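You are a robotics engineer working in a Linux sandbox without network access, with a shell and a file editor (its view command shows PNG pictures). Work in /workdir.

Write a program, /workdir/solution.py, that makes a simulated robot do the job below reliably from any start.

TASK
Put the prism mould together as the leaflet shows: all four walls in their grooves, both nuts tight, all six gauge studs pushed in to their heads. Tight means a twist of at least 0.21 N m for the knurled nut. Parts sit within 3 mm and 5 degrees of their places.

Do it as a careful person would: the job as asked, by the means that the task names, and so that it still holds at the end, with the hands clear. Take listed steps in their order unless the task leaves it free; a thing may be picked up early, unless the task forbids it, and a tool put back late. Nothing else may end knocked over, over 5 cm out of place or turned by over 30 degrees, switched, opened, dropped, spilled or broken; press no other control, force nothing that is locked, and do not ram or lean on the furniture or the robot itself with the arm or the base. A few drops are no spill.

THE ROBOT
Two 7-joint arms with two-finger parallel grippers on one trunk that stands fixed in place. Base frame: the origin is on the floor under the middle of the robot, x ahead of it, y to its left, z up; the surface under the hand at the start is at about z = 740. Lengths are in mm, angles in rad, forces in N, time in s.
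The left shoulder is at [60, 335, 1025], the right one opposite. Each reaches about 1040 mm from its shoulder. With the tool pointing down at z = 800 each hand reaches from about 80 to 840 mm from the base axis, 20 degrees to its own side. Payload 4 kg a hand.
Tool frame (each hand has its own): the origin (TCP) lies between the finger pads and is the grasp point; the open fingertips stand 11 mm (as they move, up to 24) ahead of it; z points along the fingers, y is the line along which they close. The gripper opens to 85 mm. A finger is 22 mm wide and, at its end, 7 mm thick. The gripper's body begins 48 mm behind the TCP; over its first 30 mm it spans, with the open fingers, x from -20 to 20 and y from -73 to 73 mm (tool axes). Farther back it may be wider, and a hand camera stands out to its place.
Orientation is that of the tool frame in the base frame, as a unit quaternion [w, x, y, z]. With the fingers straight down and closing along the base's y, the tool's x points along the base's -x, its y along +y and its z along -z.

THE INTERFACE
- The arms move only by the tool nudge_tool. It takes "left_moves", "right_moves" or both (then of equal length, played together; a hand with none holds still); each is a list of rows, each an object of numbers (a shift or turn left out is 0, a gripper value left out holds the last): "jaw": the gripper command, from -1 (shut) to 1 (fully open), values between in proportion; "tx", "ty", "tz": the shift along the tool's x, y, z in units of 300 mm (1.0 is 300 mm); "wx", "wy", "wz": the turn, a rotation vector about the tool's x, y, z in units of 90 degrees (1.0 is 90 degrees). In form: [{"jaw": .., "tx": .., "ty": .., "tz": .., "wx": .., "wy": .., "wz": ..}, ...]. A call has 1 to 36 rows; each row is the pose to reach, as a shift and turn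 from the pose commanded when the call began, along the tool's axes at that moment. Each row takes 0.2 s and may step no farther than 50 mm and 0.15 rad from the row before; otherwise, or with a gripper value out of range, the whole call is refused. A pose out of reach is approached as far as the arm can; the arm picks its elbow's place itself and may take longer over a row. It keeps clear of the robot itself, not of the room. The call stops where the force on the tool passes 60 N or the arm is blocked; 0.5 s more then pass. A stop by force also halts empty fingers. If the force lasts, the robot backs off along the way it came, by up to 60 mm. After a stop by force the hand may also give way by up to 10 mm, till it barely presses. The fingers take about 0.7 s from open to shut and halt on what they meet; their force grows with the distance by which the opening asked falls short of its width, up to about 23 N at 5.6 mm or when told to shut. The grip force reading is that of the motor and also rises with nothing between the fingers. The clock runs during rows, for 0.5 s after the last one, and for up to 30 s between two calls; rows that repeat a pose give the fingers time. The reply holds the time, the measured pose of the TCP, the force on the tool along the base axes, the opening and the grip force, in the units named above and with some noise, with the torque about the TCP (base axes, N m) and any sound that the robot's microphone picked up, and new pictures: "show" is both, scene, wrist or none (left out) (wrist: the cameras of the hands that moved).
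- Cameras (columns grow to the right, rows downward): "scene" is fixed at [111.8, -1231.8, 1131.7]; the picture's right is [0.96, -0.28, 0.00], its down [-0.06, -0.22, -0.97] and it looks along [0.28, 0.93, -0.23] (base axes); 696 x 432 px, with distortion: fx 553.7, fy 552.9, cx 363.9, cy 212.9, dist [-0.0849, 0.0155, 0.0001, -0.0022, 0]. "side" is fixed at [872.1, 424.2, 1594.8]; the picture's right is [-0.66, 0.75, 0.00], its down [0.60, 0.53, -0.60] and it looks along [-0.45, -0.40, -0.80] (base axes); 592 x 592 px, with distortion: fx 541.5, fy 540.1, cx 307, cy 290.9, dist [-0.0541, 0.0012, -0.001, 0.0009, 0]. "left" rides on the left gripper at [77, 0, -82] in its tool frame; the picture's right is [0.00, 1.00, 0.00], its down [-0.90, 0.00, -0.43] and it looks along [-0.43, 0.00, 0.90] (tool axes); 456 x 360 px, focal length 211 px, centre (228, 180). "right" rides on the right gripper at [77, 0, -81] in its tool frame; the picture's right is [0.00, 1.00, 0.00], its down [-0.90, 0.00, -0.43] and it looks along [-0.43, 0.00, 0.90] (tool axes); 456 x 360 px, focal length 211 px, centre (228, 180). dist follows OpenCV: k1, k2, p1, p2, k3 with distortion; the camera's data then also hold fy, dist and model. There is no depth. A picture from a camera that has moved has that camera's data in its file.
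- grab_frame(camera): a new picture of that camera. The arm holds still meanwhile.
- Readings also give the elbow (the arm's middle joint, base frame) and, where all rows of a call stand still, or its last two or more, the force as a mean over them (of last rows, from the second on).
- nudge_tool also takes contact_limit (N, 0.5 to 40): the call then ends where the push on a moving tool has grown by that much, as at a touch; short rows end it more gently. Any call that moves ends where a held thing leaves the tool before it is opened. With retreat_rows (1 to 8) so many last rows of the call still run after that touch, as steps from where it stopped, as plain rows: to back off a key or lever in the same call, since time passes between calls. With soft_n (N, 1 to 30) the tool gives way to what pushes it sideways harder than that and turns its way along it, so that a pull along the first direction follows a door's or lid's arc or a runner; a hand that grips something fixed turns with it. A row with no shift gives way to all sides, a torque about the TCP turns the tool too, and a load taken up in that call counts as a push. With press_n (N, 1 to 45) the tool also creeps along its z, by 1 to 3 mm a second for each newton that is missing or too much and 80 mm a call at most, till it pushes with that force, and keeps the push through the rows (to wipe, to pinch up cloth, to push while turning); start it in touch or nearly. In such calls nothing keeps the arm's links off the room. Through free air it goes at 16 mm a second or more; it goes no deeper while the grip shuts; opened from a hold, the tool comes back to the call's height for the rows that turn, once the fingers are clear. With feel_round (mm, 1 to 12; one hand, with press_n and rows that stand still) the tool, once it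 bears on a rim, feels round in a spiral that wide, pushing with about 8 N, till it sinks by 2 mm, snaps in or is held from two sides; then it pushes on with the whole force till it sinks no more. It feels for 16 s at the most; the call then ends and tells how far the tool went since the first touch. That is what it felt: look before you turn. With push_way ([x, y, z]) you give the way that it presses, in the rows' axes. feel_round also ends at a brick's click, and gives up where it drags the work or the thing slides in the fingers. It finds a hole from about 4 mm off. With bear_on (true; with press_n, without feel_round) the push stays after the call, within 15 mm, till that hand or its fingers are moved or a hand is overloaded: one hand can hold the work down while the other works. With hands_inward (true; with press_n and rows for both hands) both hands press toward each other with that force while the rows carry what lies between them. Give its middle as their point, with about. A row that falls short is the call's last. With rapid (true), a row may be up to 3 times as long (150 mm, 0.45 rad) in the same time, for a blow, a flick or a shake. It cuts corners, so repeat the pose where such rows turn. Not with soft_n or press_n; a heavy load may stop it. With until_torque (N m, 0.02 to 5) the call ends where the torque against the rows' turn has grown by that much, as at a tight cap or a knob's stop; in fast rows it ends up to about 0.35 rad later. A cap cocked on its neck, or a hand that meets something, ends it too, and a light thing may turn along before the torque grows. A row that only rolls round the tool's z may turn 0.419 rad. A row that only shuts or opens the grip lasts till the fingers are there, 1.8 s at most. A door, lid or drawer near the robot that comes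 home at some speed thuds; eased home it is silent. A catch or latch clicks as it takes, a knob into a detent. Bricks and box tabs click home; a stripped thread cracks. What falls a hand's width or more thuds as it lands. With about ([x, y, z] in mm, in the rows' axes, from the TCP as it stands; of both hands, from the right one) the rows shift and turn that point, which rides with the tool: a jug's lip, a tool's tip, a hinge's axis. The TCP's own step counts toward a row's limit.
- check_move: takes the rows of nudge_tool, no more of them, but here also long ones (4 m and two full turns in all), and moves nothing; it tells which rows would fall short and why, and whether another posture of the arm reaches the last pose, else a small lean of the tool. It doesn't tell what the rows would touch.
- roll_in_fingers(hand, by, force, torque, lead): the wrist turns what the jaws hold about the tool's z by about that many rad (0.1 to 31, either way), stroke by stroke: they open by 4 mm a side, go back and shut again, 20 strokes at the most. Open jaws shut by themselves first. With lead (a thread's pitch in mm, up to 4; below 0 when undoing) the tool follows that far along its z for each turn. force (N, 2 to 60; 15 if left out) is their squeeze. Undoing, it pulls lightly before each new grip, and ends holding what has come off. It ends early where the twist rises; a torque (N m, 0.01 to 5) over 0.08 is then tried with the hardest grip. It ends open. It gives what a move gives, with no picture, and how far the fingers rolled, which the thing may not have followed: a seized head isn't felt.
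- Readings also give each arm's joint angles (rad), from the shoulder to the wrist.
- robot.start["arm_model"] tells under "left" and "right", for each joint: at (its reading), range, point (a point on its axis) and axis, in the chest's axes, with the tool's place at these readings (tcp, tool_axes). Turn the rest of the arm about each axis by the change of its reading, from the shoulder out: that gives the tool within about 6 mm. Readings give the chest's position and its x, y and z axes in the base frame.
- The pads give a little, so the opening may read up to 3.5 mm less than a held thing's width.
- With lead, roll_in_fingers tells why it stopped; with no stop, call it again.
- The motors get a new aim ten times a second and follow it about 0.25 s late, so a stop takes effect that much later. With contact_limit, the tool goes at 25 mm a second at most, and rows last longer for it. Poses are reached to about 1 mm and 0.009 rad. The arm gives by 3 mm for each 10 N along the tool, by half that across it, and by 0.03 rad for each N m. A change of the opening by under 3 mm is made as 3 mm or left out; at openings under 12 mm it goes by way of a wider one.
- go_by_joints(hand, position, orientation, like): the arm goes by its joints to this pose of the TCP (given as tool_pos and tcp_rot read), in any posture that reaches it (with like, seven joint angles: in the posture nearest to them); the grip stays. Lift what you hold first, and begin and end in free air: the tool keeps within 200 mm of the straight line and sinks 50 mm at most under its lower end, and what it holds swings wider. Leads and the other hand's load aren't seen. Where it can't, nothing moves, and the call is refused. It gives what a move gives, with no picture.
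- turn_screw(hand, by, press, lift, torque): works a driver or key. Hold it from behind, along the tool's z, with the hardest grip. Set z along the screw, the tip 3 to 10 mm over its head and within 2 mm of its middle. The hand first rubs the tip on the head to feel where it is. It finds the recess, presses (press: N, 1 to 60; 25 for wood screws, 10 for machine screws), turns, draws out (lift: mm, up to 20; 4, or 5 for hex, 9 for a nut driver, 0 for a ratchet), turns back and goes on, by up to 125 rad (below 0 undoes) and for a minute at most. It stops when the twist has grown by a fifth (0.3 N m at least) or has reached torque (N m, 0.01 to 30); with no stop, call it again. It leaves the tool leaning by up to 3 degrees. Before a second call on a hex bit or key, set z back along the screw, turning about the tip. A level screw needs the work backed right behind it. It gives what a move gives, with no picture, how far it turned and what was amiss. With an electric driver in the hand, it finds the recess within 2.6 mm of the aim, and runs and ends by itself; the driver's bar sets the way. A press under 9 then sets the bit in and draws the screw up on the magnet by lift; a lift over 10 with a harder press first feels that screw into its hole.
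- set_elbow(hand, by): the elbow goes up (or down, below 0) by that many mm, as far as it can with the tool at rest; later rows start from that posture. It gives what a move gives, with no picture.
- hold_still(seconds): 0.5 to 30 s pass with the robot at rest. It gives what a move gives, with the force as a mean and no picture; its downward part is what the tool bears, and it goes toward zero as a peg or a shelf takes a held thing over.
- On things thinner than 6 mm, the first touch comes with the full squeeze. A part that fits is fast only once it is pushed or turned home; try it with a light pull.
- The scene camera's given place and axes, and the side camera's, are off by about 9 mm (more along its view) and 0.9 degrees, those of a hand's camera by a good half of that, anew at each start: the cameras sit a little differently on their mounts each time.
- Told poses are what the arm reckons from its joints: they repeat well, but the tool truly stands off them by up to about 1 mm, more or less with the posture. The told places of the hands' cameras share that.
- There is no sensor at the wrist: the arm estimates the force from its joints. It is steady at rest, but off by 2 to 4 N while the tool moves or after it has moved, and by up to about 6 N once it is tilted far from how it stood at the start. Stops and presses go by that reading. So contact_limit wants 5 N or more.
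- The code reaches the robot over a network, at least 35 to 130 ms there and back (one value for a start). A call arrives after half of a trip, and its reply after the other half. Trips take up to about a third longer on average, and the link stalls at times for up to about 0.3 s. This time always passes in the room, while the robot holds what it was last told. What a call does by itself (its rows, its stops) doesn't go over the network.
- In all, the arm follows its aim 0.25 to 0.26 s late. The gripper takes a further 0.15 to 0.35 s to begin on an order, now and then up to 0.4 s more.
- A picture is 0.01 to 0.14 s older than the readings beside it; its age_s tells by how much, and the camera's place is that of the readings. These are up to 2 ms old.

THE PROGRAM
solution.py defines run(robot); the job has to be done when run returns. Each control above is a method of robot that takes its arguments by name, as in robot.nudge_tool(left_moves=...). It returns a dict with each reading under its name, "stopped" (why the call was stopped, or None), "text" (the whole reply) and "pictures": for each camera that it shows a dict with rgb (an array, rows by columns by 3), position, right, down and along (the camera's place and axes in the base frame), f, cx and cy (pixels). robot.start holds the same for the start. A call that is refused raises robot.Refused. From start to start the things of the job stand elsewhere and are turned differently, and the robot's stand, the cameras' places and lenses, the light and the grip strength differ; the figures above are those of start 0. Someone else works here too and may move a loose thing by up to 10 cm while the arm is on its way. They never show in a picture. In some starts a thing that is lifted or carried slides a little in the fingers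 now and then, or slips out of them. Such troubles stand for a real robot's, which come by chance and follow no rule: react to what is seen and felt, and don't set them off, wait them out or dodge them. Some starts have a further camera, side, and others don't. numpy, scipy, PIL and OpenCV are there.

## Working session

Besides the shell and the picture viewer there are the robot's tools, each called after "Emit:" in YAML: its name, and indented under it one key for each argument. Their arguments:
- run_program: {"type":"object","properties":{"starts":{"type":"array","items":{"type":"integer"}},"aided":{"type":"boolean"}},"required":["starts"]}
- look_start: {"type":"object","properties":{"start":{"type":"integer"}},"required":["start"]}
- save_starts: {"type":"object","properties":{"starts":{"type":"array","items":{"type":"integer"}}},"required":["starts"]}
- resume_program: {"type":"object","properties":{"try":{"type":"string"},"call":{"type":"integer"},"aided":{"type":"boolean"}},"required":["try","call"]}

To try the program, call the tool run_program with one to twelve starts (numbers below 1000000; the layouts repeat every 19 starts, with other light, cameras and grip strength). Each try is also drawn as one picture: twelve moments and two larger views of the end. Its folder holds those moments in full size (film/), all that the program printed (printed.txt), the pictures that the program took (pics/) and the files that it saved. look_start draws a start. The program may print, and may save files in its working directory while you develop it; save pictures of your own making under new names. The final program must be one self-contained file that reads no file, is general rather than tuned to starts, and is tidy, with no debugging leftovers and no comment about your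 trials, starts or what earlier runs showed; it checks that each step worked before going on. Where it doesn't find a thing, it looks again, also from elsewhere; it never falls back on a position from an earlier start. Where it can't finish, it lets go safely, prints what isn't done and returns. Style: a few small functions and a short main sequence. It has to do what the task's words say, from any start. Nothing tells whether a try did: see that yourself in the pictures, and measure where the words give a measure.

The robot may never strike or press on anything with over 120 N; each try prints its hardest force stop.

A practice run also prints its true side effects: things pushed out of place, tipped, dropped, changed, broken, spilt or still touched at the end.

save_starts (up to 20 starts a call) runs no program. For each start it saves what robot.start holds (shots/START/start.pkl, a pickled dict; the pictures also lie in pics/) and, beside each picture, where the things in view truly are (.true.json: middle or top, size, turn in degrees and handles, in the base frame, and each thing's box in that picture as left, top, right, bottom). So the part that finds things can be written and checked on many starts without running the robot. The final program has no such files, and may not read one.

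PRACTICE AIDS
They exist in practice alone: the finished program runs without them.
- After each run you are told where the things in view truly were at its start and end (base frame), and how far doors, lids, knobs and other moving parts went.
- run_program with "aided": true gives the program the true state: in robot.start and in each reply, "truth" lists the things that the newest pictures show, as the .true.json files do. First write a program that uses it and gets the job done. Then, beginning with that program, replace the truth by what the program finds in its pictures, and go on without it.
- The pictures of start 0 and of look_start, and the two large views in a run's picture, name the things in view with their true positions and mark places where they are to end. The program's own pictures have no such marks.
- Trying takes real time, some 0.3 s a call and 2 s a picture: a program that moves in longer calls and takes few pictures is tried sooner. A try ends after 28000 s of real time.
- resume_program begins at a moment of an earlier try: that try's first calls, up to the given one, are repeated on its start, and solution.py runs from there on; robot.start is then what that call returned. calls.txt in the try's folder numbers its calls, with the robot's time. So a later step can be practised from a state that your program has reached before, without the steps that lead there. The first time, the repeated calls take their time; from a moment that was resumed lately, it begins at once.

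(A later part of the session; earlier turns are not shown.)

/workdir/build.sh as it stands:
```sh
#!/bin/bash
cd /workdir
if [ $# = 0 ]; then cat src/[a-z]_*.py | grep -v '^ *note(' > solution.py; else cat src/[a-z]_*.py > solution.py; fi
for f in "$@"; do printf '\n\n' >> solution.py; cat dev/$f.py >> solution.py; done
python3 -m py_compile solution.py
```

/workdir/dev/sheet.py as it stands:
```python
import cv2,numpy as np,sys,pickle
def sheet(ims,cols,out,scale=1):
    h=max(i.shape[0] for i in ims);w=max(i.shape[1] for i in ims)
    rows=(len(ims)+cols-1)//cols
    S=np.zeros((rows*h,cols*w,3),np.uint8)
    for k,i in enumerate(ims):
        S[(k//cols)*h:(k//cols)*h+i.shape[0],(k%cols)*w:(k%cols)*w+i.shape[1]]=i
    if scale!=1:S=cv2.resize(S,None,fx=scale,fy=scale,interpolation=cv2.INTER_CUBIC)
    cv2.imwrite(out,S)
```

Emit:
run_program:
  starts: [249,250,251,252,253,254,255,256,257,258,259,260]

```text
start 249: the program ran to its end; ended at 1541 s after 616 calls; force stops 0; side effects: none; picture: runs/028_start249/film.png
truly, at the start (base frame, mm): mould base middle [698.0, 124.0, 774.0], turned -172.0 degrees; end plate middle [562.0, -67.0, 760.0], turned 111.0 degrees; end plate middle [455.0, 207.0, 760.0], turned 6.0 degrees; mould wall middle [571.0, 420.0, 766.0], turned -91.0 degrees; mould wall middle [601.0, 302.0, 760.0], turned -178.0 degrees; mould wall middle [671.0, 418.0, 766.0], turned -91.0 degrees; mould wall middle [811.0, 382.0, 760.0], turned -122.0 degrees; gauge stud middle [521.0, -198.0, 747.0], turned -97.0 degrees; gauge stud middle [693.0, -217.0, 747.0], turned -53.0 degrees; gauge stud middle [767.0, -68.0, 747.0], turned -65.0 degrees; gauge stud middle [470.0, -181.0, 747.0], turned -100.0 degrees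; gauge stud middle [597.0, -279.0, 747.0], turned -98.0 degrees; gauge stud middle [751.0, -264.0, 747.0], turned -59.0 degrees; knurled nut middle [702.0, -289.0, 747.0], turned 96.0 degrees; knurled nut middle [665.0, -341.0, 747.0], turned 157.0 degrees; wooden holder middle [646.0, 418.0, 748.0], turned -91.0 degrees
truly, at the end (base frame, mm): mould base middle [698.0, 124.0, 774.0], turned -171.0 degrees; end plate middle [611.0, 112.0, 774.0], turned -172.0 degrees; end plate middle [785.0, 137.0, 774.0], turned 8.0 degrees; mould wall middle [687.0, 199.0, 774.0], turned 8.0 degrees; mould wall middle [695.0, 149.0, 774.0], turned -172.0 degrees; mould wall middle [702.0, 100.0, 774.0], turned -172.0 degrees; mould wall middle [709.0, 50.0, 774.0], turned -172.0 degrees; gauge stud middle [798.0, 89.0, 774.0], turned -122.0 degrees; gauge stud middle [784.0, 187.0, 774.0], turned 112.0 degrees; gauge stud middle [791.0, 137.0, 774.0], turned 115.0 degrees; gauge stud middle [598.0, 161.0, 774.0], turned 110.0 degrees; gauge stud middle [613.0, 62.0, 774.0], turned -108.0 degrees; gauge stud middle [606.0, 111.0, 774.0], turned -93.0 degrees; knurled nut middle [772.0, 228.0, 801.0], turned 94.0 degrees; knurled nut middle [625.0, 20.0, 801.0], turned -24.0 degrees; wooden holder middle [646.0, 418.0, 748.0], turned -91.0 degrees
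The mould is put together.

start 250: the program ran to its end; ended at 1570 s after 624 calls; force stops 0; side effects: none; picture: runs/028_start250/film.png
truly, at the start (base frame, mm): mould base middle [543.0, 114.0, 774.0], turned 84.0 degrees; end plate middle [672.0, -59.0, 760.0], turned -83.0 degrees; end plate middle [502.0, 319.0, 760.0], turned 79.0 degrees; mould wall middle [380.0, 96.0, 760.0], turned 89.0 degrees; mould wall middle [750.0, 343.0, 760.0], turned -105.0 degrees; mould wall middle [583.0, 504.0, 766.0], turned -67.0 degrees; mould wall middle [629.0, 524.0, 766.0], turned -67.0 degrees; gauge stud middle [390.0, -77.0, 747.0], turned -85.0 degrees; gauge stud middle [507.0, -104.0, 747.0], turned -120.0 degrees; gauge stud middle [641.0, -154.0, 747.0], turned -99.0 degrees; gauge stud middle [481.0, -183.0, 747.0], turned -106.0 degrees; gauge stud middle [539.0, -234.0, 747.0], turned -66.0 degrees; gauge stud middle [641.0, -228.0, 747.0], turned -80.0 degrees; knurled nut middle [643.0, -282.0, 747.0], turned 85.0 degrees; knurled nut middle [443.0, -54.0, 747.0], turned 133.0 degrees; wooden holder middle [561.0, 494.0, 748.0], turned -67.0 degrees
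truly, at the end (base frame, mm): mould base middle [543.0, 114.0, 774.0], turned 84.0 degrees; end plate middle [533.0, 27.0, 774.0], turned -97.0 degrees; end plate middle [554.0, 202.0, 774.0], turned 83.0 degrees; mould wall middle [519.0, 117.0, 774.0], turned -97.0 degrees; mould wall middle [469.0, 123.0, 774.0], turned 83.0 degrees; mould wall middle [568.0, 112.0, 774.0], turned 83.0 degrees; mould wall middle [618.0, 106.0, 774.0], turned -97.0 degrees; gauge stud middle [504.0, 213.0, 774.0], turned -35.0 degrees; gauge stud middle [554.0, 208.0, 774.0], turned -18.0 degrees; gauge stud middle [483.0, 27.0, 774.0], turned 7.0 degrees; gauge stud middle [604.0, 202.0, 774.0], turned 5.0 degrees; gauge stud middle [532.0, 21.0, 774.0], turned -171.0 degrees; gauge stud middle [582.0, 15.0, 774.0], turned -92.0 degrees; knurled nut middle [462.0, 212.0, 801.0], turned 163.0 degrees; knurled nut middle [625.0, 17.0, 801.0], turned -11.0 degrees; wooden holder middle [560.0, 494.0, 748.0], turned -66.0 degrees
Looking again: the fingers missed the nut
The mould is put together.

start 251: the program ran to its end; ended at 1627 s after 642 calls; force stops 0; side effects: none; picture: runs/028_start251/film.png
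truly, at the start (base frame, mm): mould base middle [534.0, -59.0, 774.0], turned 91.0 degrees; end plate middle [554.0, -209.0, 760.0], turned -91.0 degrees; end plate middle [634.0, 102.0, 760.0], turned -101.0 degrees; mould wall middle [364.0, 114.0, 760.0], turned 103.0 degrees; mould wall middle [555.0, 335.0, 766.0], turned -87.0 degrees; mould wall middle [434.0, 275.0, 760.0], turned -88.0 degrees; mould wall middle [589.0, 180.0, 760.0], turned 168.0 degrees; gauge stud middle [415.0, -265.0, 747.0], turned -70.0 degrees; gauge stud middle [620.0, -297.0, 747.0], turned -126.0 degrees; gauge stud middle [491.0, -296.0, 747.0], turned -106.0 degrees; gauge stud middle [373.0, -395.0, 747.0], turned -98.0 degrees; gauge stud middle [465.0, -401.0, 747.0], turned -91.0 degrees; gauge stud middle [563.0, -334.0, 747.0], turned -113.0 degrees; knurled nut middle [520.0, -461.0, 747.0], turned -44.0 degrees; knurled nut middle [362.0, -223.0, 747.0], turned -118.0 degrees; wooden holder middle [580.0, 336.0, 748.0], turned -87.0 degrees
truly, at the end (base frame, mm): mould base middle [534.0, -59.0, 774.0], turned 91.0 degrees; end plate middle [535.0, -147.0, 774.0], turned -89.0 degrees; end plate middle [532.0, 29.0, 774.0], turned 91.0 degrees; mould wall middle [508.0, -60.0, 774.0], turned 91.0 degrees; mould wall middle [459.0, -61.0, 774.0], turned 91.0 degrees; mould wall middle [558.0, -58.0, 774.0], turned -89.0 degrees; mould wall middle [609.0, -58.0, 774.0], turned -89.0 degrees; gauge stud middle [585.0, -152.0, 774.0], turned 29.0 degrees; gauge stud middle [486.0, -154.0, 774.0], turned 168.0 degrees; gauge stud middle [532.0, 34.0, 774.0], turned -73.0 degrees; gauge stud middle [535.0, -153.0, 774.0], turned -167.0 degrees; gauge stud middle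 [482.0, 33.0, 774.0], turned 58.0 degrees; gauge stud middle [581.0, 36.0, 774.0], turned 168.0 degrees; knurled nut middle [628.0, -145.0, 801.0], turned -125.0 degrees; knurled nut middle [440.0, 26.0, 801.0], turned -99.0 degrees; wooden holder middle [580.0, 336.0, 748.0], turned -87.0 degrees
Looking again: the nut slipped out
The mould is put together.

start 252: the program ran to its end; ended at 1473 s after 569 calls; force stops 0; side effects: none; picture: runs/028_start252/film.png
truly, at the start (base frame, mm): mould base middle [598.0, 56.0, 774.0], turned 87.0 degrees; end plate middle [659.0, -97.0, 760.0], turned -98.0 degrees; end plate middle [730.0, 228.0, 760.0], turned 109.0 degrees; mould wall middle [541.0, 388.0, 766.0], turned -93.0 degrees; mould wall middle [461.0, 438.0, 760.0], turned -107.0 degrees; mould wall middle [640.0, 382.0, 766.0], turned -93.0 degrees; mould wall middle [831.0, 393.0, 760.0], turned -98.0 degrees; gauge stud middle [526.0, -92.0, 747.0], turned -90.0 degrees; gauge stud middle [502.0, -185.0, 747.0], turned -120.0 degrees; gauge stud middle [637.0, -205.0, 747.0], turned -55.0 degrees; gauge stud middle [471.0, -297.0, 747.0], turned -86.0 degrees; gauge stud middle [527.0, -276.0, 747.0], turned -111.0 degrees; gauge stud middle [702.0, -195.0, 747.0], turned -77.0 degrees; knurled nut middle [750.0, -190.0, 747.0], turned -113.0 degrees; knurled nut middle [475.0, -120.0, 747.0], turned 90.0 degrees; wooden holder middle [615.0, 384.0, 748.0], turned -93.0 degrees
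truly, at the end (base frame, mm): mould base middle [598.0, 56.0, 774.0], turned 87.0 degrees; end plate middle [593.0, -32.0, 774.0], turned -93.0 degrees; end plate middle [604.0, 144.0, 774.0], turned 87.0 degrees; mould wall middle [674.0, 53.0, 774.0], turned 87.0 degrees; mould wall middle [623.0, 55.0, 774.0], turned -93.0 degrees; mould wall middle [574.0, 57.0, 774.0], turned 87.0 degrees; mould wall middle [523.0, 60.0, 774.0], turned -93.0 degrees; gauge stud middle [654.0, 147.0, 774.0], turned -171.0 degrees; gauge stud middle [604.0, 150.0, 774.0], turned -145.0 degrees; gauge stud middle [643.0, -40.0, 774.0], turned 91.0 degrees; gauge stud middle [543.0, -35.0, 774.0], turned -150.0 degrees; gauge stud middle [554.0, 153.0, 774.0], turned 24.0 degrees; gauge stud middle [593.0, -37.0, 774.0], turned -17.0 degrees; knurled nut middle [686.0, -36.0, 801.0], turned 136.0 degrees; knurled nut middle [511.0, 149.0, 801.0], turned 142.0 degrees; wooden holder middle [615.0, 384.0, 748.0], turned -93.0 degrees
The mould is put together.

start 253: the program ran to its end; ended at 1461 s after 566 calls; force stops 0; side effects: none; picture: runs/028_start253/film.png
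truly, at the start (base frame, mm): mould base middle [505.0, 27.0, 774.0], turned 114.0 degrees; end plate middle [460.0, -327.0, 760.0], turned 84.0 degrees; end plate middle [431.0, 271.0, 760.0], turned -58.0 degrees; mould wall middle [393.0, 445.0, 766.0], turned -95.0 degrees; mould wall middle [443.0, 441.0, 766.0], turned -95.0 degrees; mould wall middle [620.0, 417.0, 760.0], turned 104.0 degrees; mould wall middle [542.0, 432.0, 766.0], turned -95.0 degrees; gauge stud middle [377.0, -156.0, 747.0], turned -113.0 degrees; gauge stud middle [442.0, -191.0, 747.0], turned -68.0 degrees; gauge stud middle [591.0, -162.0, 747.0], turned -120.0 degrees; gauge stud middle [448.0, -263.0, 747.0], turned -94.0 degrees; gauge stud middle [372.0, -262.0, 747.0], turned -113.0 degrees; gauge stud middle [585.0, -229.0, 747.0], turned -101.0 degrees; knurled nut middle [725.0, -106.0, 747.0], turned 40.0 degrees; knurled nut middle [714.0, -44.0, 747.0], turned 52.0 degrees; wooden holder middle [467.0, 439.0, 748.0], turned -95.0 degrees
truly, at the end (base frame, mm): mould base middle [505.0, 27.0, 774.0], turned 114.0 degrees; end plate middle [540.0, -54.0, 774.0], turned -66.0 degrees; end plate middle [470.0, 108.0, 774.0], turned 114.0 degrees; mould wall middle [528.0, 37.0, 774.0], turned -66.0 degrees; mould wall middle [483.0, 17.0, 774.0], turned 114.0 degrees; mould wall middle [574.0, 58.0, 774.0], turned -66.0 degrees; mould wall middle [437.0, -3.0, 774.0], turned 114.0 degrees; gauge stud middle [497.0, -79.0, 774.0], turned 151.0 degrees; gauge stud middle [589.0, -39.0, 774.0], turned 72.0 degrees; gauge stud middle [514.0, 133.0, 774.0], turned -144.0 degrees; gauge stud middle [422.0, 93.0, 774.0], turned 61.0 degrees; gauge stud middle [542.0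, -59.0, 774.0], turned -106.0 degrees; gauge stud middle [468.0, 114.0, 774.0], turned 35.0 degrees; knurled nut middle [386.0, 70.0, 801.0], turned 133.0 degrees; knurled nut middle [625.0, -16.0, 801.0], turned 75.0 degrees; wooden holder middle [467.0, 439.0, 748.0], turned -95.0 degrees
The mould is put together.

start 254: the program ran to its end; ended at 1909 s after 808 calls; force stops 0; side effects: none; picture: runs/028_start254/film.png
truly, at the start (base frame, mm): mould base middle [649.0, -2.0, 774.0], turned 9.0 degrees; end plate middle [470.0, -44.0, 760.0], turned -168.0 degrees; end plate middle [532.0, 166.0, 760.0], turned 87.0 degrees; mould wall middle [421.0, 286.0, 766.0], turned -87.0 degrees; mould wall middle [471.0, 289.0, 766.0], turned -87.0 degrees; mould wall middle [521.0, 292.0, 766.0], turned -87.0 degrees; mould wall middle [773.0, 313.0, 760.0], turned -102.0 degrees; gauge stud middle [437.0, -284.0, 747.0], turned -116.0 degrees; gauge stud middle [660.0, -206.0, 747.0], turned -54.0 degrees; gauge stud middle [504.0, -286.0, 747.0], turned -126.0 degrees; gauge stud middle [559.0, -268.0, 747.0], turned -75.0 degrees; gauge stud middle [644.0, -371.0, 747.0], turned -73.0 degrees; gauge stud middle [552.0, -399.0, 747.0], turned -113.0 degrees; knurled nut middle [716.0, -350.0, 747.0], turned -4.0 degrees; knurled nut middle [433.0, -227.0, 747.0], turned -103.0 degrees; wooden holder middle [496.0, 290.0, 748.0], turned -87.0 degrees
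truly, at the end (base frame, mm): mould base middle [649.0, -2.0, 774.0], turned 9.0 degrees; end plate middle [562.0, -15.0, 774.0], turned -171.0 degrees; end plate middle [736.0, 11.0, 774.0], turned 8.0 degrees; mould wall middle [653.0, -27.0, 774.0], turned 9.0 degrees; mould wall middle [645.0, 23.0, 774.0], turned -171.0 degrees; mould wall middle [637.0, 72.0, 774.0], turned 9.0 degrees; mould wall middle [660.0, -77.0, 774.0], turned -172.0 degrees; gauge stud middle [563.0, -66.0, 774.0], turned 87.0 degrees; gauge stud middle [734.0, 61.0, 774.0], turned -90.0 degrees; gauge stud middle [548.0, 34.0, 774.0], turned -70.0 degrees; gauge stud middle [742.0, 12.0, 774.0], turned 56.0 degrees; gauge stud middle [556.0, -16.0, 774.0], turned -93.0 degrees; gauge stud middle [749.0, -37.0, 774.0], turned 65.0 degrees; knurled nut middle [576.0, -106.0, 801.0], turned 174.0 degrees; knurled nut middle [722.0, 102.0, 801.0], turned -73.0 degrees; wooden holder middle [495.0, 290.0, 748.0], turned -86.0 degrees
Looking again: the wall slipped out
Looking again: the gauge stud does not find its way in
The mould is put together.

start 255: the program ran to its end; ended at 1508 s after 588 calls; force stops 0; side effects: none; picture: runs/028_start255/film.png
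truly, at the start (base frame, mm): mould base middle [640.0, -39.0, 774.0], turned -90.0 degrees; end plate middle [473.0, -215.0, 760.0], turned 8.0 degrees; end plate middle [690.0, 160.0, 760.0], turned 79.0 degrees; mould wall middle [468.0, 275.0, 760.0], turned 77.0 degrees; mould wall middle [479.0, 90.0, 760.0], turned -80.0 degrees; mould wall middle [638.0, 310.0, 766.0], turned -91.0 degrees; mould wall middle [842.0, 330.0, 760.0], turned -66.0 degrees; gauge stud middle [532.0, -216.0, 747.0], turned -73.0 degrees; gauge stud middle [609.0, -294.0, 747.0], turned -89.0 degrees; gauge stud middle [722.0, -259.0, 747.0], turned -67.0 degrees; gauge stud middle [573.0, -265.0, 747.0], turned -91.0 degrees; gauge stud middle [473.0, -374.0, 747.0], turned -109.0 degrees; gauge stud middle [603.0, -403.0, 747.0], turned -82.0 degrees; knurled nut middle [862.0, -438.0, 747.0], turned 20.0 degrees; knurled nut middle [752.0, -196.0, 747.0], turned -155.0 degrees; wooden holder middle [613.0, 311.0, 748.0], turned -91.0 degrees
truly, at the end (base frame, mm): mould base middle [640.0, -39.0, 774.0], turned -90.0 degrees; end plate middle [640.0, -127.0, 774.0], turned -90.0 degrees; end plate middle [640.0, 49.0, 774.0], turned 90.0 degrees; mould wall middle [665.0, -39.0, 774.0], turned 90.0 degrees; mould wall middle [715.0, -39.0, 774.0], turned 90.0 degrees; mould wall middle [615.0, -40.0, 774.0], turned -90.0 degrees; mould wall middle [565.0, -40.0, 774.0], turned 90.0 degrees; gauge stud middle [639.0, 55.0, 774.0], turned -13.0 degrees; gauge stud middle [590.0, -134.0, 774.0], turned 21.0 degrees; gauge stud middle [689.0, 55.0, 774.0], turned -14.0 degrees; gauge stud middle [690.0, -133.0, 774.0], turned -12.0 degrees; gauge stud middle [640.0,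 -133.0, 774.0], turned -16.0 degrees; gauge stud middle [589.0, 55.0, 774.0], turned 158.0 degrees; knurled nut middle [732.0, -126.0, 801.0], turned 143.0 degrees; knurled nut middle [547.0, 48.0, 801.0], turned -96.0 degrees; wooden holder middle [613.0, 311.0, 748.0], turned -91.0 degrees
The mould is put together.

start 256: the program ran to its end; ended at 1499 s after 598 calls; force stops 0; side effects: none; picture: runs/028_start256/film.png
truly, at the start (base frame, mm): mould base middle [491.0, -19.0, 774.0], turned -94.0 degrees; end plate middle [313.0, -126.0, 760.0], turned 13.0 degrees; end plate middle [439.0, 172.0, 760.0], turned 70.0 degrees; mould wall middle [674.0, 171.0, 760.0], turned 91.0 degrees; mould wall middle [396.0, 325.0, 766.0], turned -94.0 degrees; mould wall middle [600.0, 347.0, 760.0], turned 106.0 degrees; mould wall middle [496.0, 317.0, 766.0], turned -94.0 degrees; gauge stud middle [338.0, -268.0, 747.0], turned -93.0 degrees; gauge stud middle [421.0, -302.0, 747.0], turned -80.0 degrees; gauge stud middle [468.0, -278.0, 747.0], turned -70.0 degrees; gauge stud middle [382.0, -393.0, 747.0], turned -79.0 degrees; gauge stud middle [444.0, -390.0, 747.0], turned -96.0 degrees; gauge stud middle [520.0, -359.0, 747.0], turned -104.0 degrees; knurled nut middle [569.0, -235.0, 747.0], turned -148.0 degrees; knurled nut middle [417.0, -172.0, 747.0], turned -57.0 degrees; wooden holder middle [421.0, 323.0, 748.0], turned -94.0 degrees
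truly, at the end (base frame, mm): mould base middle [491.0, -19.0, 774.0], turned -94.0 degrees; end plate middle [498.0, 69.0, 774.0], turned 85.0 degrees; end plate middle [484.0, -107.0, 774.0], turned -95.0 degrees; mould wall middle [416.0, -14.0, 774.0], turned 85.0 degrees; mould wall middle [566.0, -25.0, 774.0], turned -94.0 degrees; mould wall middle [516.0, -21.0, 774.0], turned -94.0 degrees; mould wall middle [466.0, -18.0, 774.0], turned -95.0 degrees; gauge stud middle [449.0, 78.0, 774.0], turned -39.0 degrees; gauge stud middle [483.0, -113.0, 774.0], turned 8.0 degrees; gauge stud middle [533.0, -117.0, 774.0], turned 122.0 degrees; gauge stud middle [548.0, 70.0, 774.0], turned 144.0 degrees; gauge stud middle [433.0, -109.0, 774.0], turned -173.0 degrees; gauge stud middle [499.0, 74.0, 774.0], turned 20.0 degrees; knurled nut middle [576.0, -114.0, 801.0], turned 95.0 degrees; knurled nut middle [406.0, 76.0, 801.0], turned 6.0 degrees; wooden holder middle [421.0, 323.0, 748.0], turned -94.0 degrees
The mould is put together.

start 257: the program ran to its end; ended at 1742 s after 707 calls; force stops 0; side effects: none; picture: runs/028_start257/film.png
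truly, at the start (base frame, mm): mould base middle [419.0, -1.0, 774.0], turned -87.0 degrees; end plate middle [519.0, -220.0, 760.0], turned -92.0 degrees; end plate middle [456.0, 140.0, 760.0], turned 93.0 degrees; mould wall middle [342.0, 318.0, 766.0], turned -83.0 degrees; mould wall middle [391.0, 324.0, 766.0], turned -83.0 degrees; mould wall middle [441.0, 331.0, 766.0], turned -83.0 degrees; mould wall middle [638.0, 233.0, 760.0], turned -82.0 degrees; gauge stud middle [458.0, -155.0, 747.0], turned -110.0 degrees; gauge stud middle [372.0, -238.0, 747.0], turned -73.0 degrees; gauge stud middle [533.0, -166.0, 747.0], turned -111.0 degrees; gauge stud middle [486.0, -285.0, 747.0], turned -62.0 degrees; gauge stud middle [354.0, -329.0, 747.0], turned -127.0 degrees; gauge stud middle [597.0, -310.0, 747.0], turned -86.0 degrees; knurled nut middle [311.0, -478.0, 747.0], turned -109.0 degrees; knurled nut middle [317.0, -231.0, 747.0], turned -134.0 degrees; wooden holder middle [416.0, 328.0, 748.0], turned -83.0 degrees
truly, at the end (base frame, mm): mould base middle [419.0, -2.0, 774.0], turned -87.0 degrees; end plate middle [423.0, -89.0, 774.0], turned -87.0 degrees; end plate middle [415.0, 86.0, 774.0], turned 93.0 degrees; mould wall middle [444.0, 0.0, 774.0], turned 93.0 degrees; mould wall middle [494.0, 2.0, 774.0], turned -87.0 degrees; mould wall middle [394.0, -3.0, 774.0], turned 93.0 degrees; mould wall middle [344.0, -5.0, 774.0], turned -87.0 degrees; gauge stud middle [423.0, -95.0, 774.0], turned 130.0 degrees; gauge stud middle [473.0, -93.0, 774.0], turned 56.0 degrees; gauge stud middle [365.0, 90.0, 774.0], turned -113.0 degrees; gauge stud middle [373.0, -97.0, 774.0], turned -164.0 degrees; gauge stud middle [465.0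, 95.0, 774.0], turned 15.0 degrees; gauge stud middle [415.0, 92.0, 774.0], turned 170.0 degrees; knurled nut middle [515.0, -85.0, 801.0], turned -118.0 degrees; knurled nut middle [323.0, 82.0, 801.0], turned -62.0 degrees; wooden holder middle [416.0, 328.0, 748.0], turned -83.0 degrees
Looking again: the fingers missed the nut
Looking again: the nut slipped out
The mould is put together.

start 258: the program ran to its end; ended at 1578 s after 633 calls; force stops 0; side effects: none; picture: runs/028_start258/film.png
truly, at the start (base frame, mm): mould base middle [586.0, 86.0, 774.0], turned -90.0 degrees; end plate middle [616.0, -97.0, 760.0], turned -87.0 degrees; end plate middle [412.0, 88.0, 760.0], turned -5.0 degrees; mould wall middle [693.0, 275.0, 760.0], turned -164.0 degrees; mould wall middle [555.0, 436.0, 766.0], turned -85.0 degrees; mould wall middle [443.0, 442.0, 760.0], turned -86.0 degrees; mould wall middle [655.0, 445.0, 766.0], turned -85.0 degrees; gauge stud middle [485.0, -70.0, 747.0], turned -101.0 degrees; gauge stud middle [431.0, -75.0, 747.0], turned -71.0 degrees; gauge stud middle [532.0, -153.0, 747.0], turned -95.0 degrees; gauge stud middle [461.0, -147.0, 747.0], turned -119.0 degrees; gauge stud middle [648.0, -210.0, 747.0], turned -94.0 degrees; gauge stud middle [656.0, -283.0, 747.0], turned -55.0 degrees; knurled nut middle [748.0, 149.0, 747.0], turned 65.0 degrees; knurled nut middle [733.0, -197.0, 747.0], turned 74.0 degrees; wooden holder middle [580.0, 438.0, 748.0], turned -85.0 degrees
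truly, at the end (base frame, mm): mould base middle [586.0, 86.0, 774.0], turned -90.0 degrees; end plate middle [586.0, -2.0, 774.0], turned -90.0 degrees; end plate middle [585.0, 174.0, 774.0], turned 90.0 degrees; mould wall middle [511.0, 85.0, 774.0], turned 90.0 degrees; mould wall middle [560.0, 85.0, 774.0], turned -90.0 degrees; mould wall middle [661.0, 86.0, 774.0], turned 90.0 degrees; mould wall middle [611.0, 86.0, 774.0], turned -90.0 degrees; gauge stud middle [535.0, 180.0, 774.0], turned -15.0 degrees; gauge stud middle [586.0, -8.0, 774.0], turned 134.0 degrees; gauge stud middle [635.0, 180.0, 774.0], turned -11.0 degrees; gauge stud middle [586.0, 180.0, 774.0], turned 17.0 degrees; gauge stud middle [536.0, -8.0, 774.0], turned -13.0 degrees; gauge stud middle [636.0, -8.0, 774.0], turned -12.0 degrees; knurled nut middle [678.0, -1.0, 801.0], turned 32.0 degrees; knurled nut middle [493.0, 173.0, 801.0], turned 142.0 degrees; wooden holder middle [579.0, 438.0, 748.0], turned -85.0 degrees
Looking again: the fingers missed the nut
The mould is put together.

start 259: the program ran to its end; ended at 1862 s after 770 calls; force stops 0; side effects: none; picture: runs/028_start259/film.png
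truly, at the start (base frame, mm): mould base middle [612.0, 142.0, 774.0], turned -91.0 degrees; end plate middle [712.0, -62.0, 760.0], turned -42.0 degrees; end plate middle [451.0, 130.0, 760.0], turned -1.0 degrees; mould wall middle [562.0, 303.0, 760.0], turned 164.0 degrees; mould wall middle [719.0, 355.0, 760.0], turned -102.0 degrees; mould wall middle [552.0, 453.0, 766.0], turned -99.0 degrees; mould wall middle [601.0, 445.0, 766.0], turned -99.0 degrees; gauge stud middle [399.0, -30.0, 747.0], turned -100.0 degrees; gauge stud middle [511.0, -124.0, 747.0], turned -88.0 degrees; gauge stud middle [601.0, -133.0, 747.0], turned -109.0 degrees; gauge stud middle [414.0, -240.0, 747.0], turned -60.0 degrees; gauge stud middle [431.0, -176.0, 747.0], turned -87.0 degrees; gauge stud middle [692.0, -229.0, 747.0], turned -101.0 degrees; knurled nut middle [462.0, -15.0, 747.0], turned 57.0 degrees; knurled nut middle [415.0, -93.0, 747.0], turned 86.0 degrees; wooden holder middle [527.0, 457.0, 748.0], turned -99.0 degrees
truly, at the end (base frame, mm): mould base middle [612.0, 142.0, 774.0], turned -91.0 degrees; end plate middle [613.0, 229.0, 774.0], turned 89.0 degrees; end plate middle [611.0, 54.0, 774.0], turned -91.0 degrees; mould wall middle [637.0, 141.0, 774.0], turned -91.0 degrees; mould wall middle [687.0, 141.0, 774.0], turned -91.0 degrees; mould wall middle [587.0, 142.0, 774.0], turned 89.0 degrees; mould wall middle [537.0, 142.0, 774.0], turned -91.0 degrees; gauge stud middle [663.0, 235.0, 774.0], turned -64.0 degrees; gauge stud middle [611.0, 48.0, 774.0], turned 158.0 degrees; gauge stud middle [563.0, 236.0, 774.0], turned -166.0 degrees; gauge stud middle [660.0, 47.0, 774.0], turned -168.0 degrees; gauge stud middle [614.0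, 235.0, 774.0], turned 32.0 degrees; gauge stud middle [560.0, 48.0, 774.0], turned -152.0 degrees; knurled nut middle [521.0, 231.0, 801.0], turned 177.0 degrees; knurled nut middle [703.0, 53.0, 801.0], turned 62.0 degrees; wooden holder middle [527.0, 457.0, 748.0], turned -99.0 degrees
Looking again: the end plate slipped out
Looking again: the wall slipped out
The mould is put together.

start 260: the program ran to its end; ended at 1753 s after 726 calls; force stops 0; side effects: none; picture: runs/028_start260/film.png
truly, at the start (base frame, mm): mould base middle [569.0, -7.0, 774.0], turned 17.0 degrees; end plate middle [514.0, -204.0, 760.0], turned -103.0 degrees; end plate middle [518.0, 182.0, 760.0], turned 86.0 degrees; mould wall middle [360.0, 316.0, 760.0], turned 108.0 degrees; mould wall middle [722.0, 307.0, 760.0], turned 84.0 degrees; mould wall middle [543.0, 300.0, 766.0], turned -90.0 degrees; mould wall middle [593.0, 300.0, 766.0], turned -90.0 degrees; gauge stud middle [359.0, -284.0, 747.0], turned -89.0 degrees; gauge stud middle [358.0, -212.0, 747.0], turned -62.0 degrees; gauge stud middle [446.0, -277.0, 747.0], turned -95.0 degrees; gauge stud middle [403.0, -302.0, 747.0], turned -96.0 degrees; gauge stud middle [514.0, -293.0, 747.0], turned -66.0 degrees; gauge stud middle [669.0, -392.0, 747.0], turned -58.0 degrees; knurled nut middle [656.0, -217.0, 747.0], turned 41.0 degrees; knurled nut middle [559.0, -476.0, 747.0], turned 19.0 degrees; wooden holder middle [518.0, 300.0, 748.0], turned -90.0 degrees
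truly, at the end (base frame, mm): mould base middle [569.0, -7.0, 774.0], turned 17.0 degrees; end plate middle [484.0, -32.0, 774.0], turned -163.0 degrees; end plate middle [653.0, 18.0, 774.0], turned 16.0 degrees; mould wall middle [547.0, 65.0, 774.0], turned 17.0 degrees; mould wall middle [561.0, 17.0, 774.0], turned 16.0 degrees; mould wall middle [576.0, -31.0, 774.0], turned -164.0 degrees; mould wall middle [590.0, -79.0, 774.0], turned 16.0 degrees; gauge stud middle [659.0, 19.0, 774.0], turned 110.0 degrees; gauge stud middle [492.0, -81.0, 774.0], turned -62.0 degrees; gauge stud middle [645.0, 67.0, 774.0], turned 120.0 degrees; gauge stud middle [478.0, -34.0, 774.0], turned -85.0 degrees; gauge stud middle [673.0, -28.0, 774.0], turned -70.0 degrees; gauge stud middle [464.0, 15.0, 774.0], turned 118.0 degrees; knurled nut middle [511.0, -120.0, 801.0], turned -143.0 degrees; knurled nut middle [627.0, 106.0, 801.0], turned 39.0 degrees; wooden holder middle [516.0, 300.0, 748.0], turned -90.0 degrees
Looking again: the gauge stud does not find its way in
The mould is put together.
```

```bash
cd /workdir; ls runs/028_start260 runs/028_start260/film | head -40 | tr '\n' ' '; ls runs/028_start260/pics | tail -5; cat dev/mp.py; for s in 254 260; do ls runs/028_start$s/pics/*.png | sed 's/.*\///' | tr '\n' ' ' | sed 's/\.png//g; s/_right/r/g; s/_left/l/g' | tail -c 700; echo; done
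```

```text
runs/028_start260: calls.txt film film.png pics printed.txt solution.py  runs/028_start260/film: 00_0s.png 01_41s.png 02_77s.png 03_143s.png 04_204s.png 05_290s.png 06_523s.png 07_816s.png 08_1118s.png 09_1306s.png 10_1532s.png 11_1753s.png 774_right.png
776_right.json
776_right.png
778_right.json
778_right.png
import sys,glob,cv2
from sheet import sheet
# python3 mp.py cols scale RUN n[@x0,y0,x1,y1] ...
cols=int(sys.argv[1]);sc=float(sys.argv[2]);ims=[]
for a in sys.argv[4:]:
    a,*crop=a.split('@');c=[int(x) for x in crop[0].split(',')] if crop else [0,0,456,360]
    im=cv2.imread(glob.glob(f'/workdir/runs/{sys.argv[3]}/pics/{int(a):03d}_*t.png')[0])[c[1]:c[3],c[0]:c[2]]
    im=cv2.resize(im,None,fx=sc,fy=sc,interpolation=cv2.INTER_CUBIC);cv2.putText(im,a,(5,15),0,.5,(0,0,255),1);ims.append(im)
sheet(ims,cols,'/workdir/view/a.png')
271l 273l 276l 281l 288l 290l 292l 296l 298l 300l 305l 310l 312l 314l 318l 323l 329l 331l 333l 338l 340l 342l 347l 352l 354l 356l 359l 365l 371l 373l 375l 379l 381l 383l 388l 398r 402r 405r 408r 413l 416l 419l 422l 425l 429l 432l 435l 439l 441l 443l 448l 466r 474r 476r 478r 483r 488r 490r 492r 496r 501r 507r 509r 511r 515r 520r 525r 527r 529r 531r 541r 543r 545r 549r 554r 559r 561r 563r 565r 574r 576r 578r 583r 588r 593r 595r 597r 599r 608r 610r 612r 616r 621r 626r 628r 630r 633r 699r 708r 711r 715r 719r 724l 727l 731l 736l 741r 744r 747r 750r 756l 761l 767l 769l 771l 773l 783l 785l 787l 793r 798r 804r 806r 808r 810r 819r 821r 823r 827r 829r 831r 835r 840r 845r 847r 849r 851r 860r 862r 864r 
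167r 172r 178r 180r 182r 184r 188r 201r 203r 205r 210r 215r 219r 230l 235l 241l 243l 245l 247l 250l 263l 265l 267l 271l 273l 275l 281l 286l 288l 290l 293l 298l 305l 307l 309l 314l 316l 318l 323l 328l 331l 333l 336l 341l 347l 349l 351l 356l 358l 360l 365l 370l 372l 374l 377l 383l 389l 391l 393l 397l 399l 401l 406l 411l 413l 415l 419l 424l 430l 432l 434l 440r 446r 451r 453r 455r 457r 466r 468r 470r 474r 479r 485r 487r 489r 491r 500r 502r 504r 508r 513r 518r 520r 523r 525r 534r 536r 538r 542r 547r 552r 554r 556r 558r 625r 634r 637r 640r 643r 648l 651l 654l 657l 662l 667l 672l 674l 676l 678l 687l 689l 691l 696l 701l 708l 710l 712l 714l 738l 740l 742l 748r 754r 759r 761r 763r 765r 774r 776r 778r 
```

View /workdir/runs/028_start260/film.png

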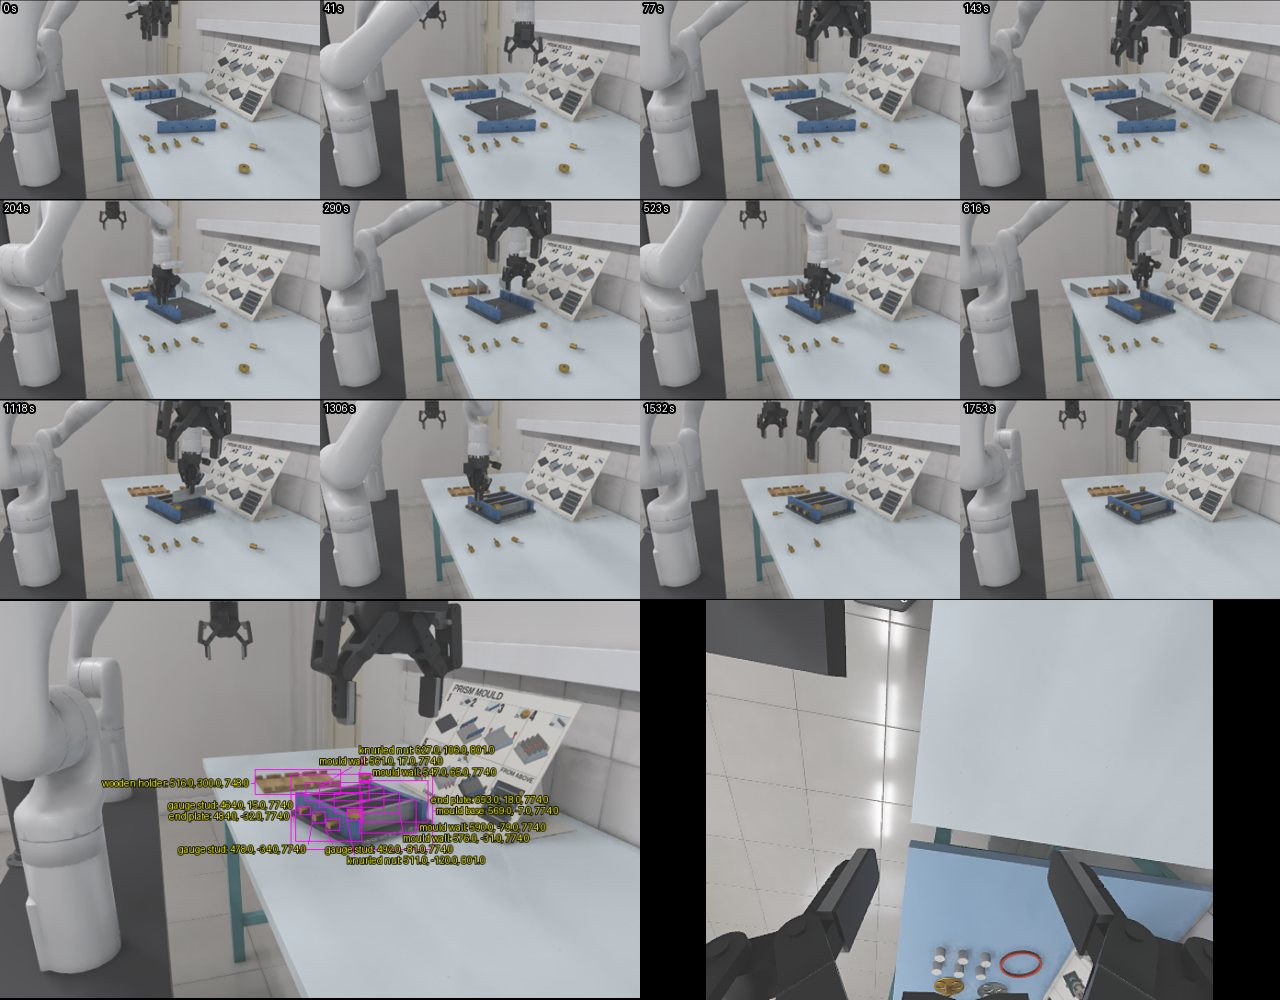

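```bash
cd /workdir/dev; python3 - <<'E'
import glob,cv2
from sheet import sheet
ims=[]
for run,ns in (('028_start254',(621,628,633)),('028_start260',(547,554,558))):
    for n in ns:
        im=cv2.imread(glob.glob(f'/workdir/runs/{run}/pics/{n:03d}_*t.png')[0])[90:330,90:370]
        im=cv2.resize(im,None,fx=1.7,fy=1.7,interpolation=cv2.INTER_CUBIC);cv2.putText(im,run[-3:]+':%d'%n,(5,15),0,.5,(0,0,255),1);ims.append(im)
sheet(ims,3,'/workdir/view/a.png')
E
for r in ../runs/02[567]_*; do awk -v r=$(basename $r) '/== gauge stud/{if(n>2)print r,n,l; n=0; l=$0} /attempt 25/{n++} END{if(n>2)print r,n,l}' $r/dbg.txt; done | cut -c1-170; cat ../runs/02[567]_*/dbg.txt | grep -c "attempt 25 0.40 0.00"
```

```text
025_start202 5  365 1124.8 == gauge stud left [ 513.42 -136.58  746.73] width 15 cost 0.61 lean [ 0. -0.  0.]
025_start212 4  534 1401.9 == gauge stud right [ 534.97 -221.44  746.86] width 15 cost 0.60 lean [-0. -0. -0.]
025_start217 5  482 1347.5 == gauge stud right [ 535.19 -229.64  746.96] width 15 cost 0.60 lean [ 0. -0.  0.]
025_start217 4  564 1484.3 == gauge stud right [ 609.21 -308.06  746.95] width 15 cost 0.60 lean [ 0. -0.  0.]
026_start227 4  590 1543.1 == gauge stud right [ 504.47 -287.76  746.92] width 15 cost 0.60 lean [-0. -0. -0.]
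026_start230 4  588 1551.8 == gauge stud right [ 521.45 -209.68  746.97] width 15 cost 0.60 lean [-0.  0.  0.]
026_start236 4  643 1659.8 == gauge stud right [ 728.57 -270.81  747.01] width 15 cost 2.20 lean [-0.  0.  0.]
027_start242 4  508 1406.8 == gauge stud right [ 434.04 -338.89  746.93] width 15 cost 0.60 lean [ 0. -0.  0.]
027_start245 5  463 1307.3 == gauge stud left [ 503.35 -147.37  747.  ] width 15 cost 0.61 lean [0. 0. 0.]
198
```

View /workdir/view/a.png

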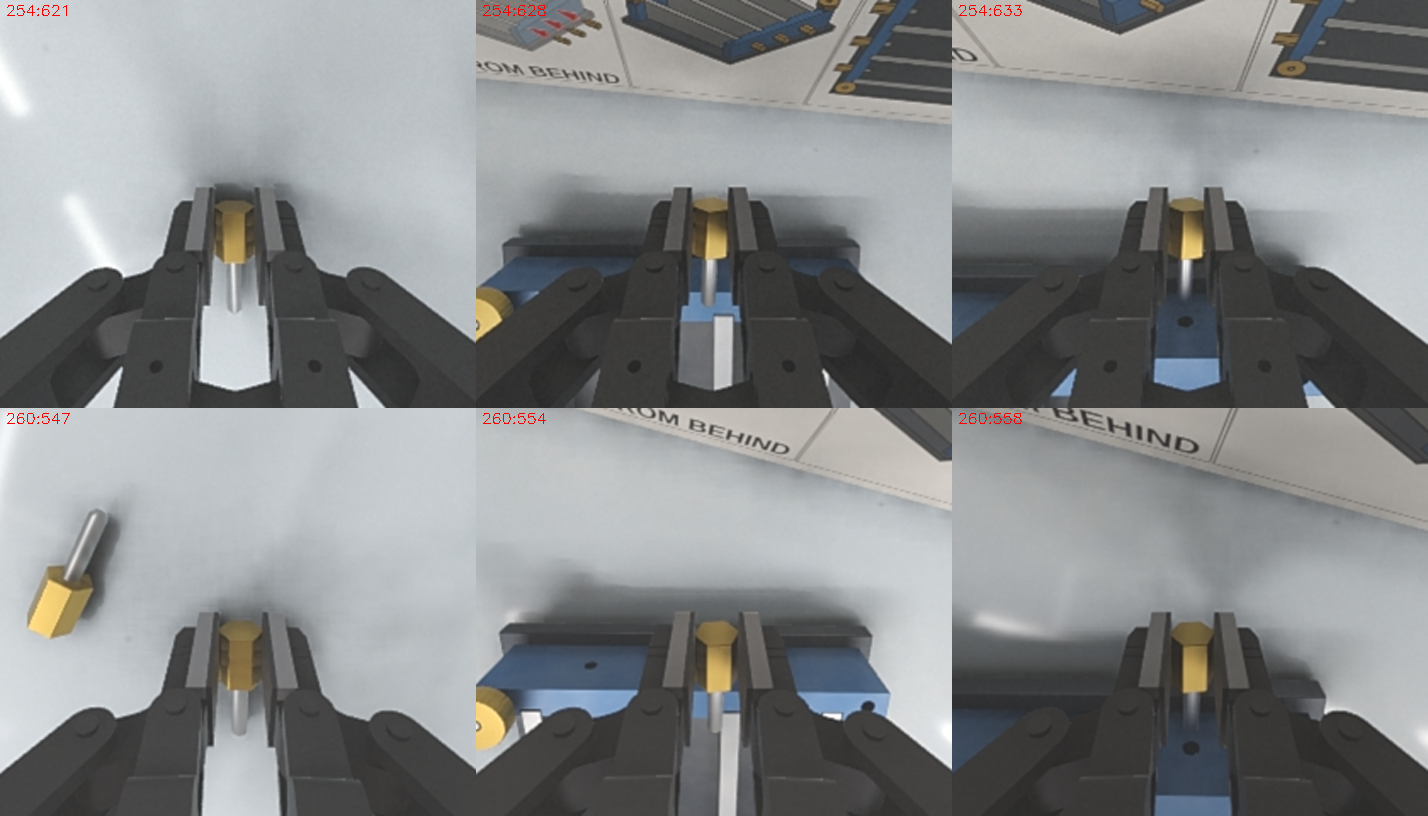

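```bash
cd /workdir; ./build.sh log t_all
```

```text
(no output)
```

Emit:
run_program:
  starts: [254,260]

```text
start 254: the program ran to its end; ended at 1486 s after 592 calls; force stops 0; side effects: none; picture: runs/029_start254/film.png
truly, at the start (base frame, mm): mould base middle [649.0, -2.0, 774.0], turned 9.0 degrees; end plate middle [470.0, -44.0, 760.0], turned -168.0 degrees; end plate middle [532.0, 166.0, 760.0], turned 87.0 degrees; mould wall middle [421.0, 286.0, 766.0], turned -87.0 degrees; mould wall middle [471.0, 289.0, 766.0], turned -87.0 degrees; mould wall middle [521.0, 292.0, 766.0], turned -87.0 degrees; mould wall middle [773.0, 313.0, 760.0], turned -102.0 degrees; gauge stud middle [437.0, -284.0, 747.0], turned -116.0 degrees; gauge stud middle [660.0, -206.0, 747.0], turned -54.0 degrees; gauge stud middle [504.0, -286.0, 747.0], turned -126.0 degrees; gauge stud middle [559.0, -268.0, 747.0], turned -75.0 degrees; gauge stud middle [644.0, -371.0, 747.0], turned -73.0 degrees; gauge stud middle [552.0, -399.0, 747.0], turned -113.0 degrees; knurled nut middle [716.0, -350.0, 747.0], turned -4.0 degrees; knurled nut middle [433.0, -227.0, 747.0], turned -103.0 degrees; wooden holder middle [496.0, 290.0, 748.0], turned -87.0 degrees
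truly, at the end (base frame, mm): mould base middle [649.0, -2.0, 774.0], turned 9.0 degrees; end plate middle [562.0, -15.0, 774.0], turned -171.0 degrees; end plate middle [736.0, 11.0, 774.0], turned 9.0 degrees; mould wall middle [652.0, -27.0, 774.0], turned 9.0 degrees; mould wall middle [637.0, 72.0, 774.0], turned 8.0 degrees; mould wall middle [644.0, 23.0, 774.0], turned -171.0 degrees; mould wall middle [660.0, -76.0, 774.0], turned -171.0 degrees; gauge stud middle [741.0, 12.0, 774.0], turned -128.0 degrees; gauge stud middle [749.0, -37.0, 774.0], turned -128.0 degrees; gauge stud middle [556.0, -16.0, 774.0], turned -42.0 degrees; gauge stud middle [563.0, -65.0, 774.0], turned 121.0 degrees; gauge stud middle [548.0, 33.0, 774.0], turned -93.0 degrees; gauge stud middle [734.0, 61.0, 774.0], turned -76.0 degrees; knurled nut middle [576.0, -106.0, 801.0], turned 178.0 degrees; knurled nut middle [722.0, 102.0, 801.0], turned -72.0 degrees; wooden holder middle [496.0, 290.0, 748.0], turned -87.0 degrees

start 260: the program ran to its end; ended at 1519 s after 580 calls; force stops 0; side effects: none; picture: runs/029_start260/film.png
truly, at the start (base frame, mm): mould base middle [569.0, -7.0, 774.0], turned 17.0 degrees; end plate middle [514.0, -204.0, 760.0], turned -103.0 degrees; end plate middle [518.0, 182.0, 760.0], turned 86.0 degrees; mould wall middle [360.0, 316.0, 760.0], turned 108.0 degrees; mould wall middle [722.0, 307.0, 760.0], turned 84.0 degrees; mould wall middle [543.0, 300.0, 766.0], turned -90.0 degrees; mould wall middle [593.0, 300.0, 766.0], turned -90.0 degrees; gauge stud middle [359.0, -284.0, 747.0], turned -89.0 degrees; gauge stud middle [358.0, -212.0, 747.0], turned -62.0 degrees; gauge stud middle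 [446.0, -277.0, 747.0], turned -95.0 degrees; gauge stud middle [403.0, -302.0, 747.0], turned -96.0 degrees; gauge stud middle [514.0, -293.0, 747.0], turned -66.0 degrees; gauge stud middle [669.0, -392.0, 747.0], turned -58.0 degrees; knurled nut middle [656.0, -217.0, 747.0], turned 41.0 degrees; knurled nut middle [559.0, -476.0, 747.0], turned 19.0 degrees; wooden holder middle [518.0, 300.0, 748.0], turned -90.0 degrees
truly, at the end (base frame, mm): mould base middle [569.0, -7.0, 774.0], turned 17.0 degrees; end plate middle [484.0, -32.0, 774.0], turned -164.0 degrees; end plate middle [653.0, 18.0, 774.0], turned 16.0 degrees; mould wall middle [547.0, 65.0, 774.0], turned 16.0 degrees; mould wall middle [561.0, 17.0, 774.0], turned 16.0 degrees; mould wall middle [590.0, -79.0, 774.0], turned 16.0 degrees; mould wall middle [576.0, -31.0, 774.0], turned 16.0 degrees; gauge stud middle [673.0, -29.0, 774.0], turned -78.0 degrees; gauge stud middle [493.0, -82.0, 774.0], turned -35.0 degrees; gauge stud middle [659.0, 19.0, 774.0], turned -122.0 degrees; gauge stud middle [478.0, -34.0, 774.0], turned 120.0 degrees; gauge stud middle [645.0, 67.0, 774.0], turned -62.0 degrees; gauge stud middle [464.0, 14.0, 774.0], turned -85.0 degrees; knurled nut middle [627.0, 106.0, 801.0], turned 36.0 degrees; knurled nut middle [511.0, -120.0, 801.0], turned -142.0 degrees; wooden holder middle [517.0, 300.0, 748.0], turned -90.0 degrees
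```

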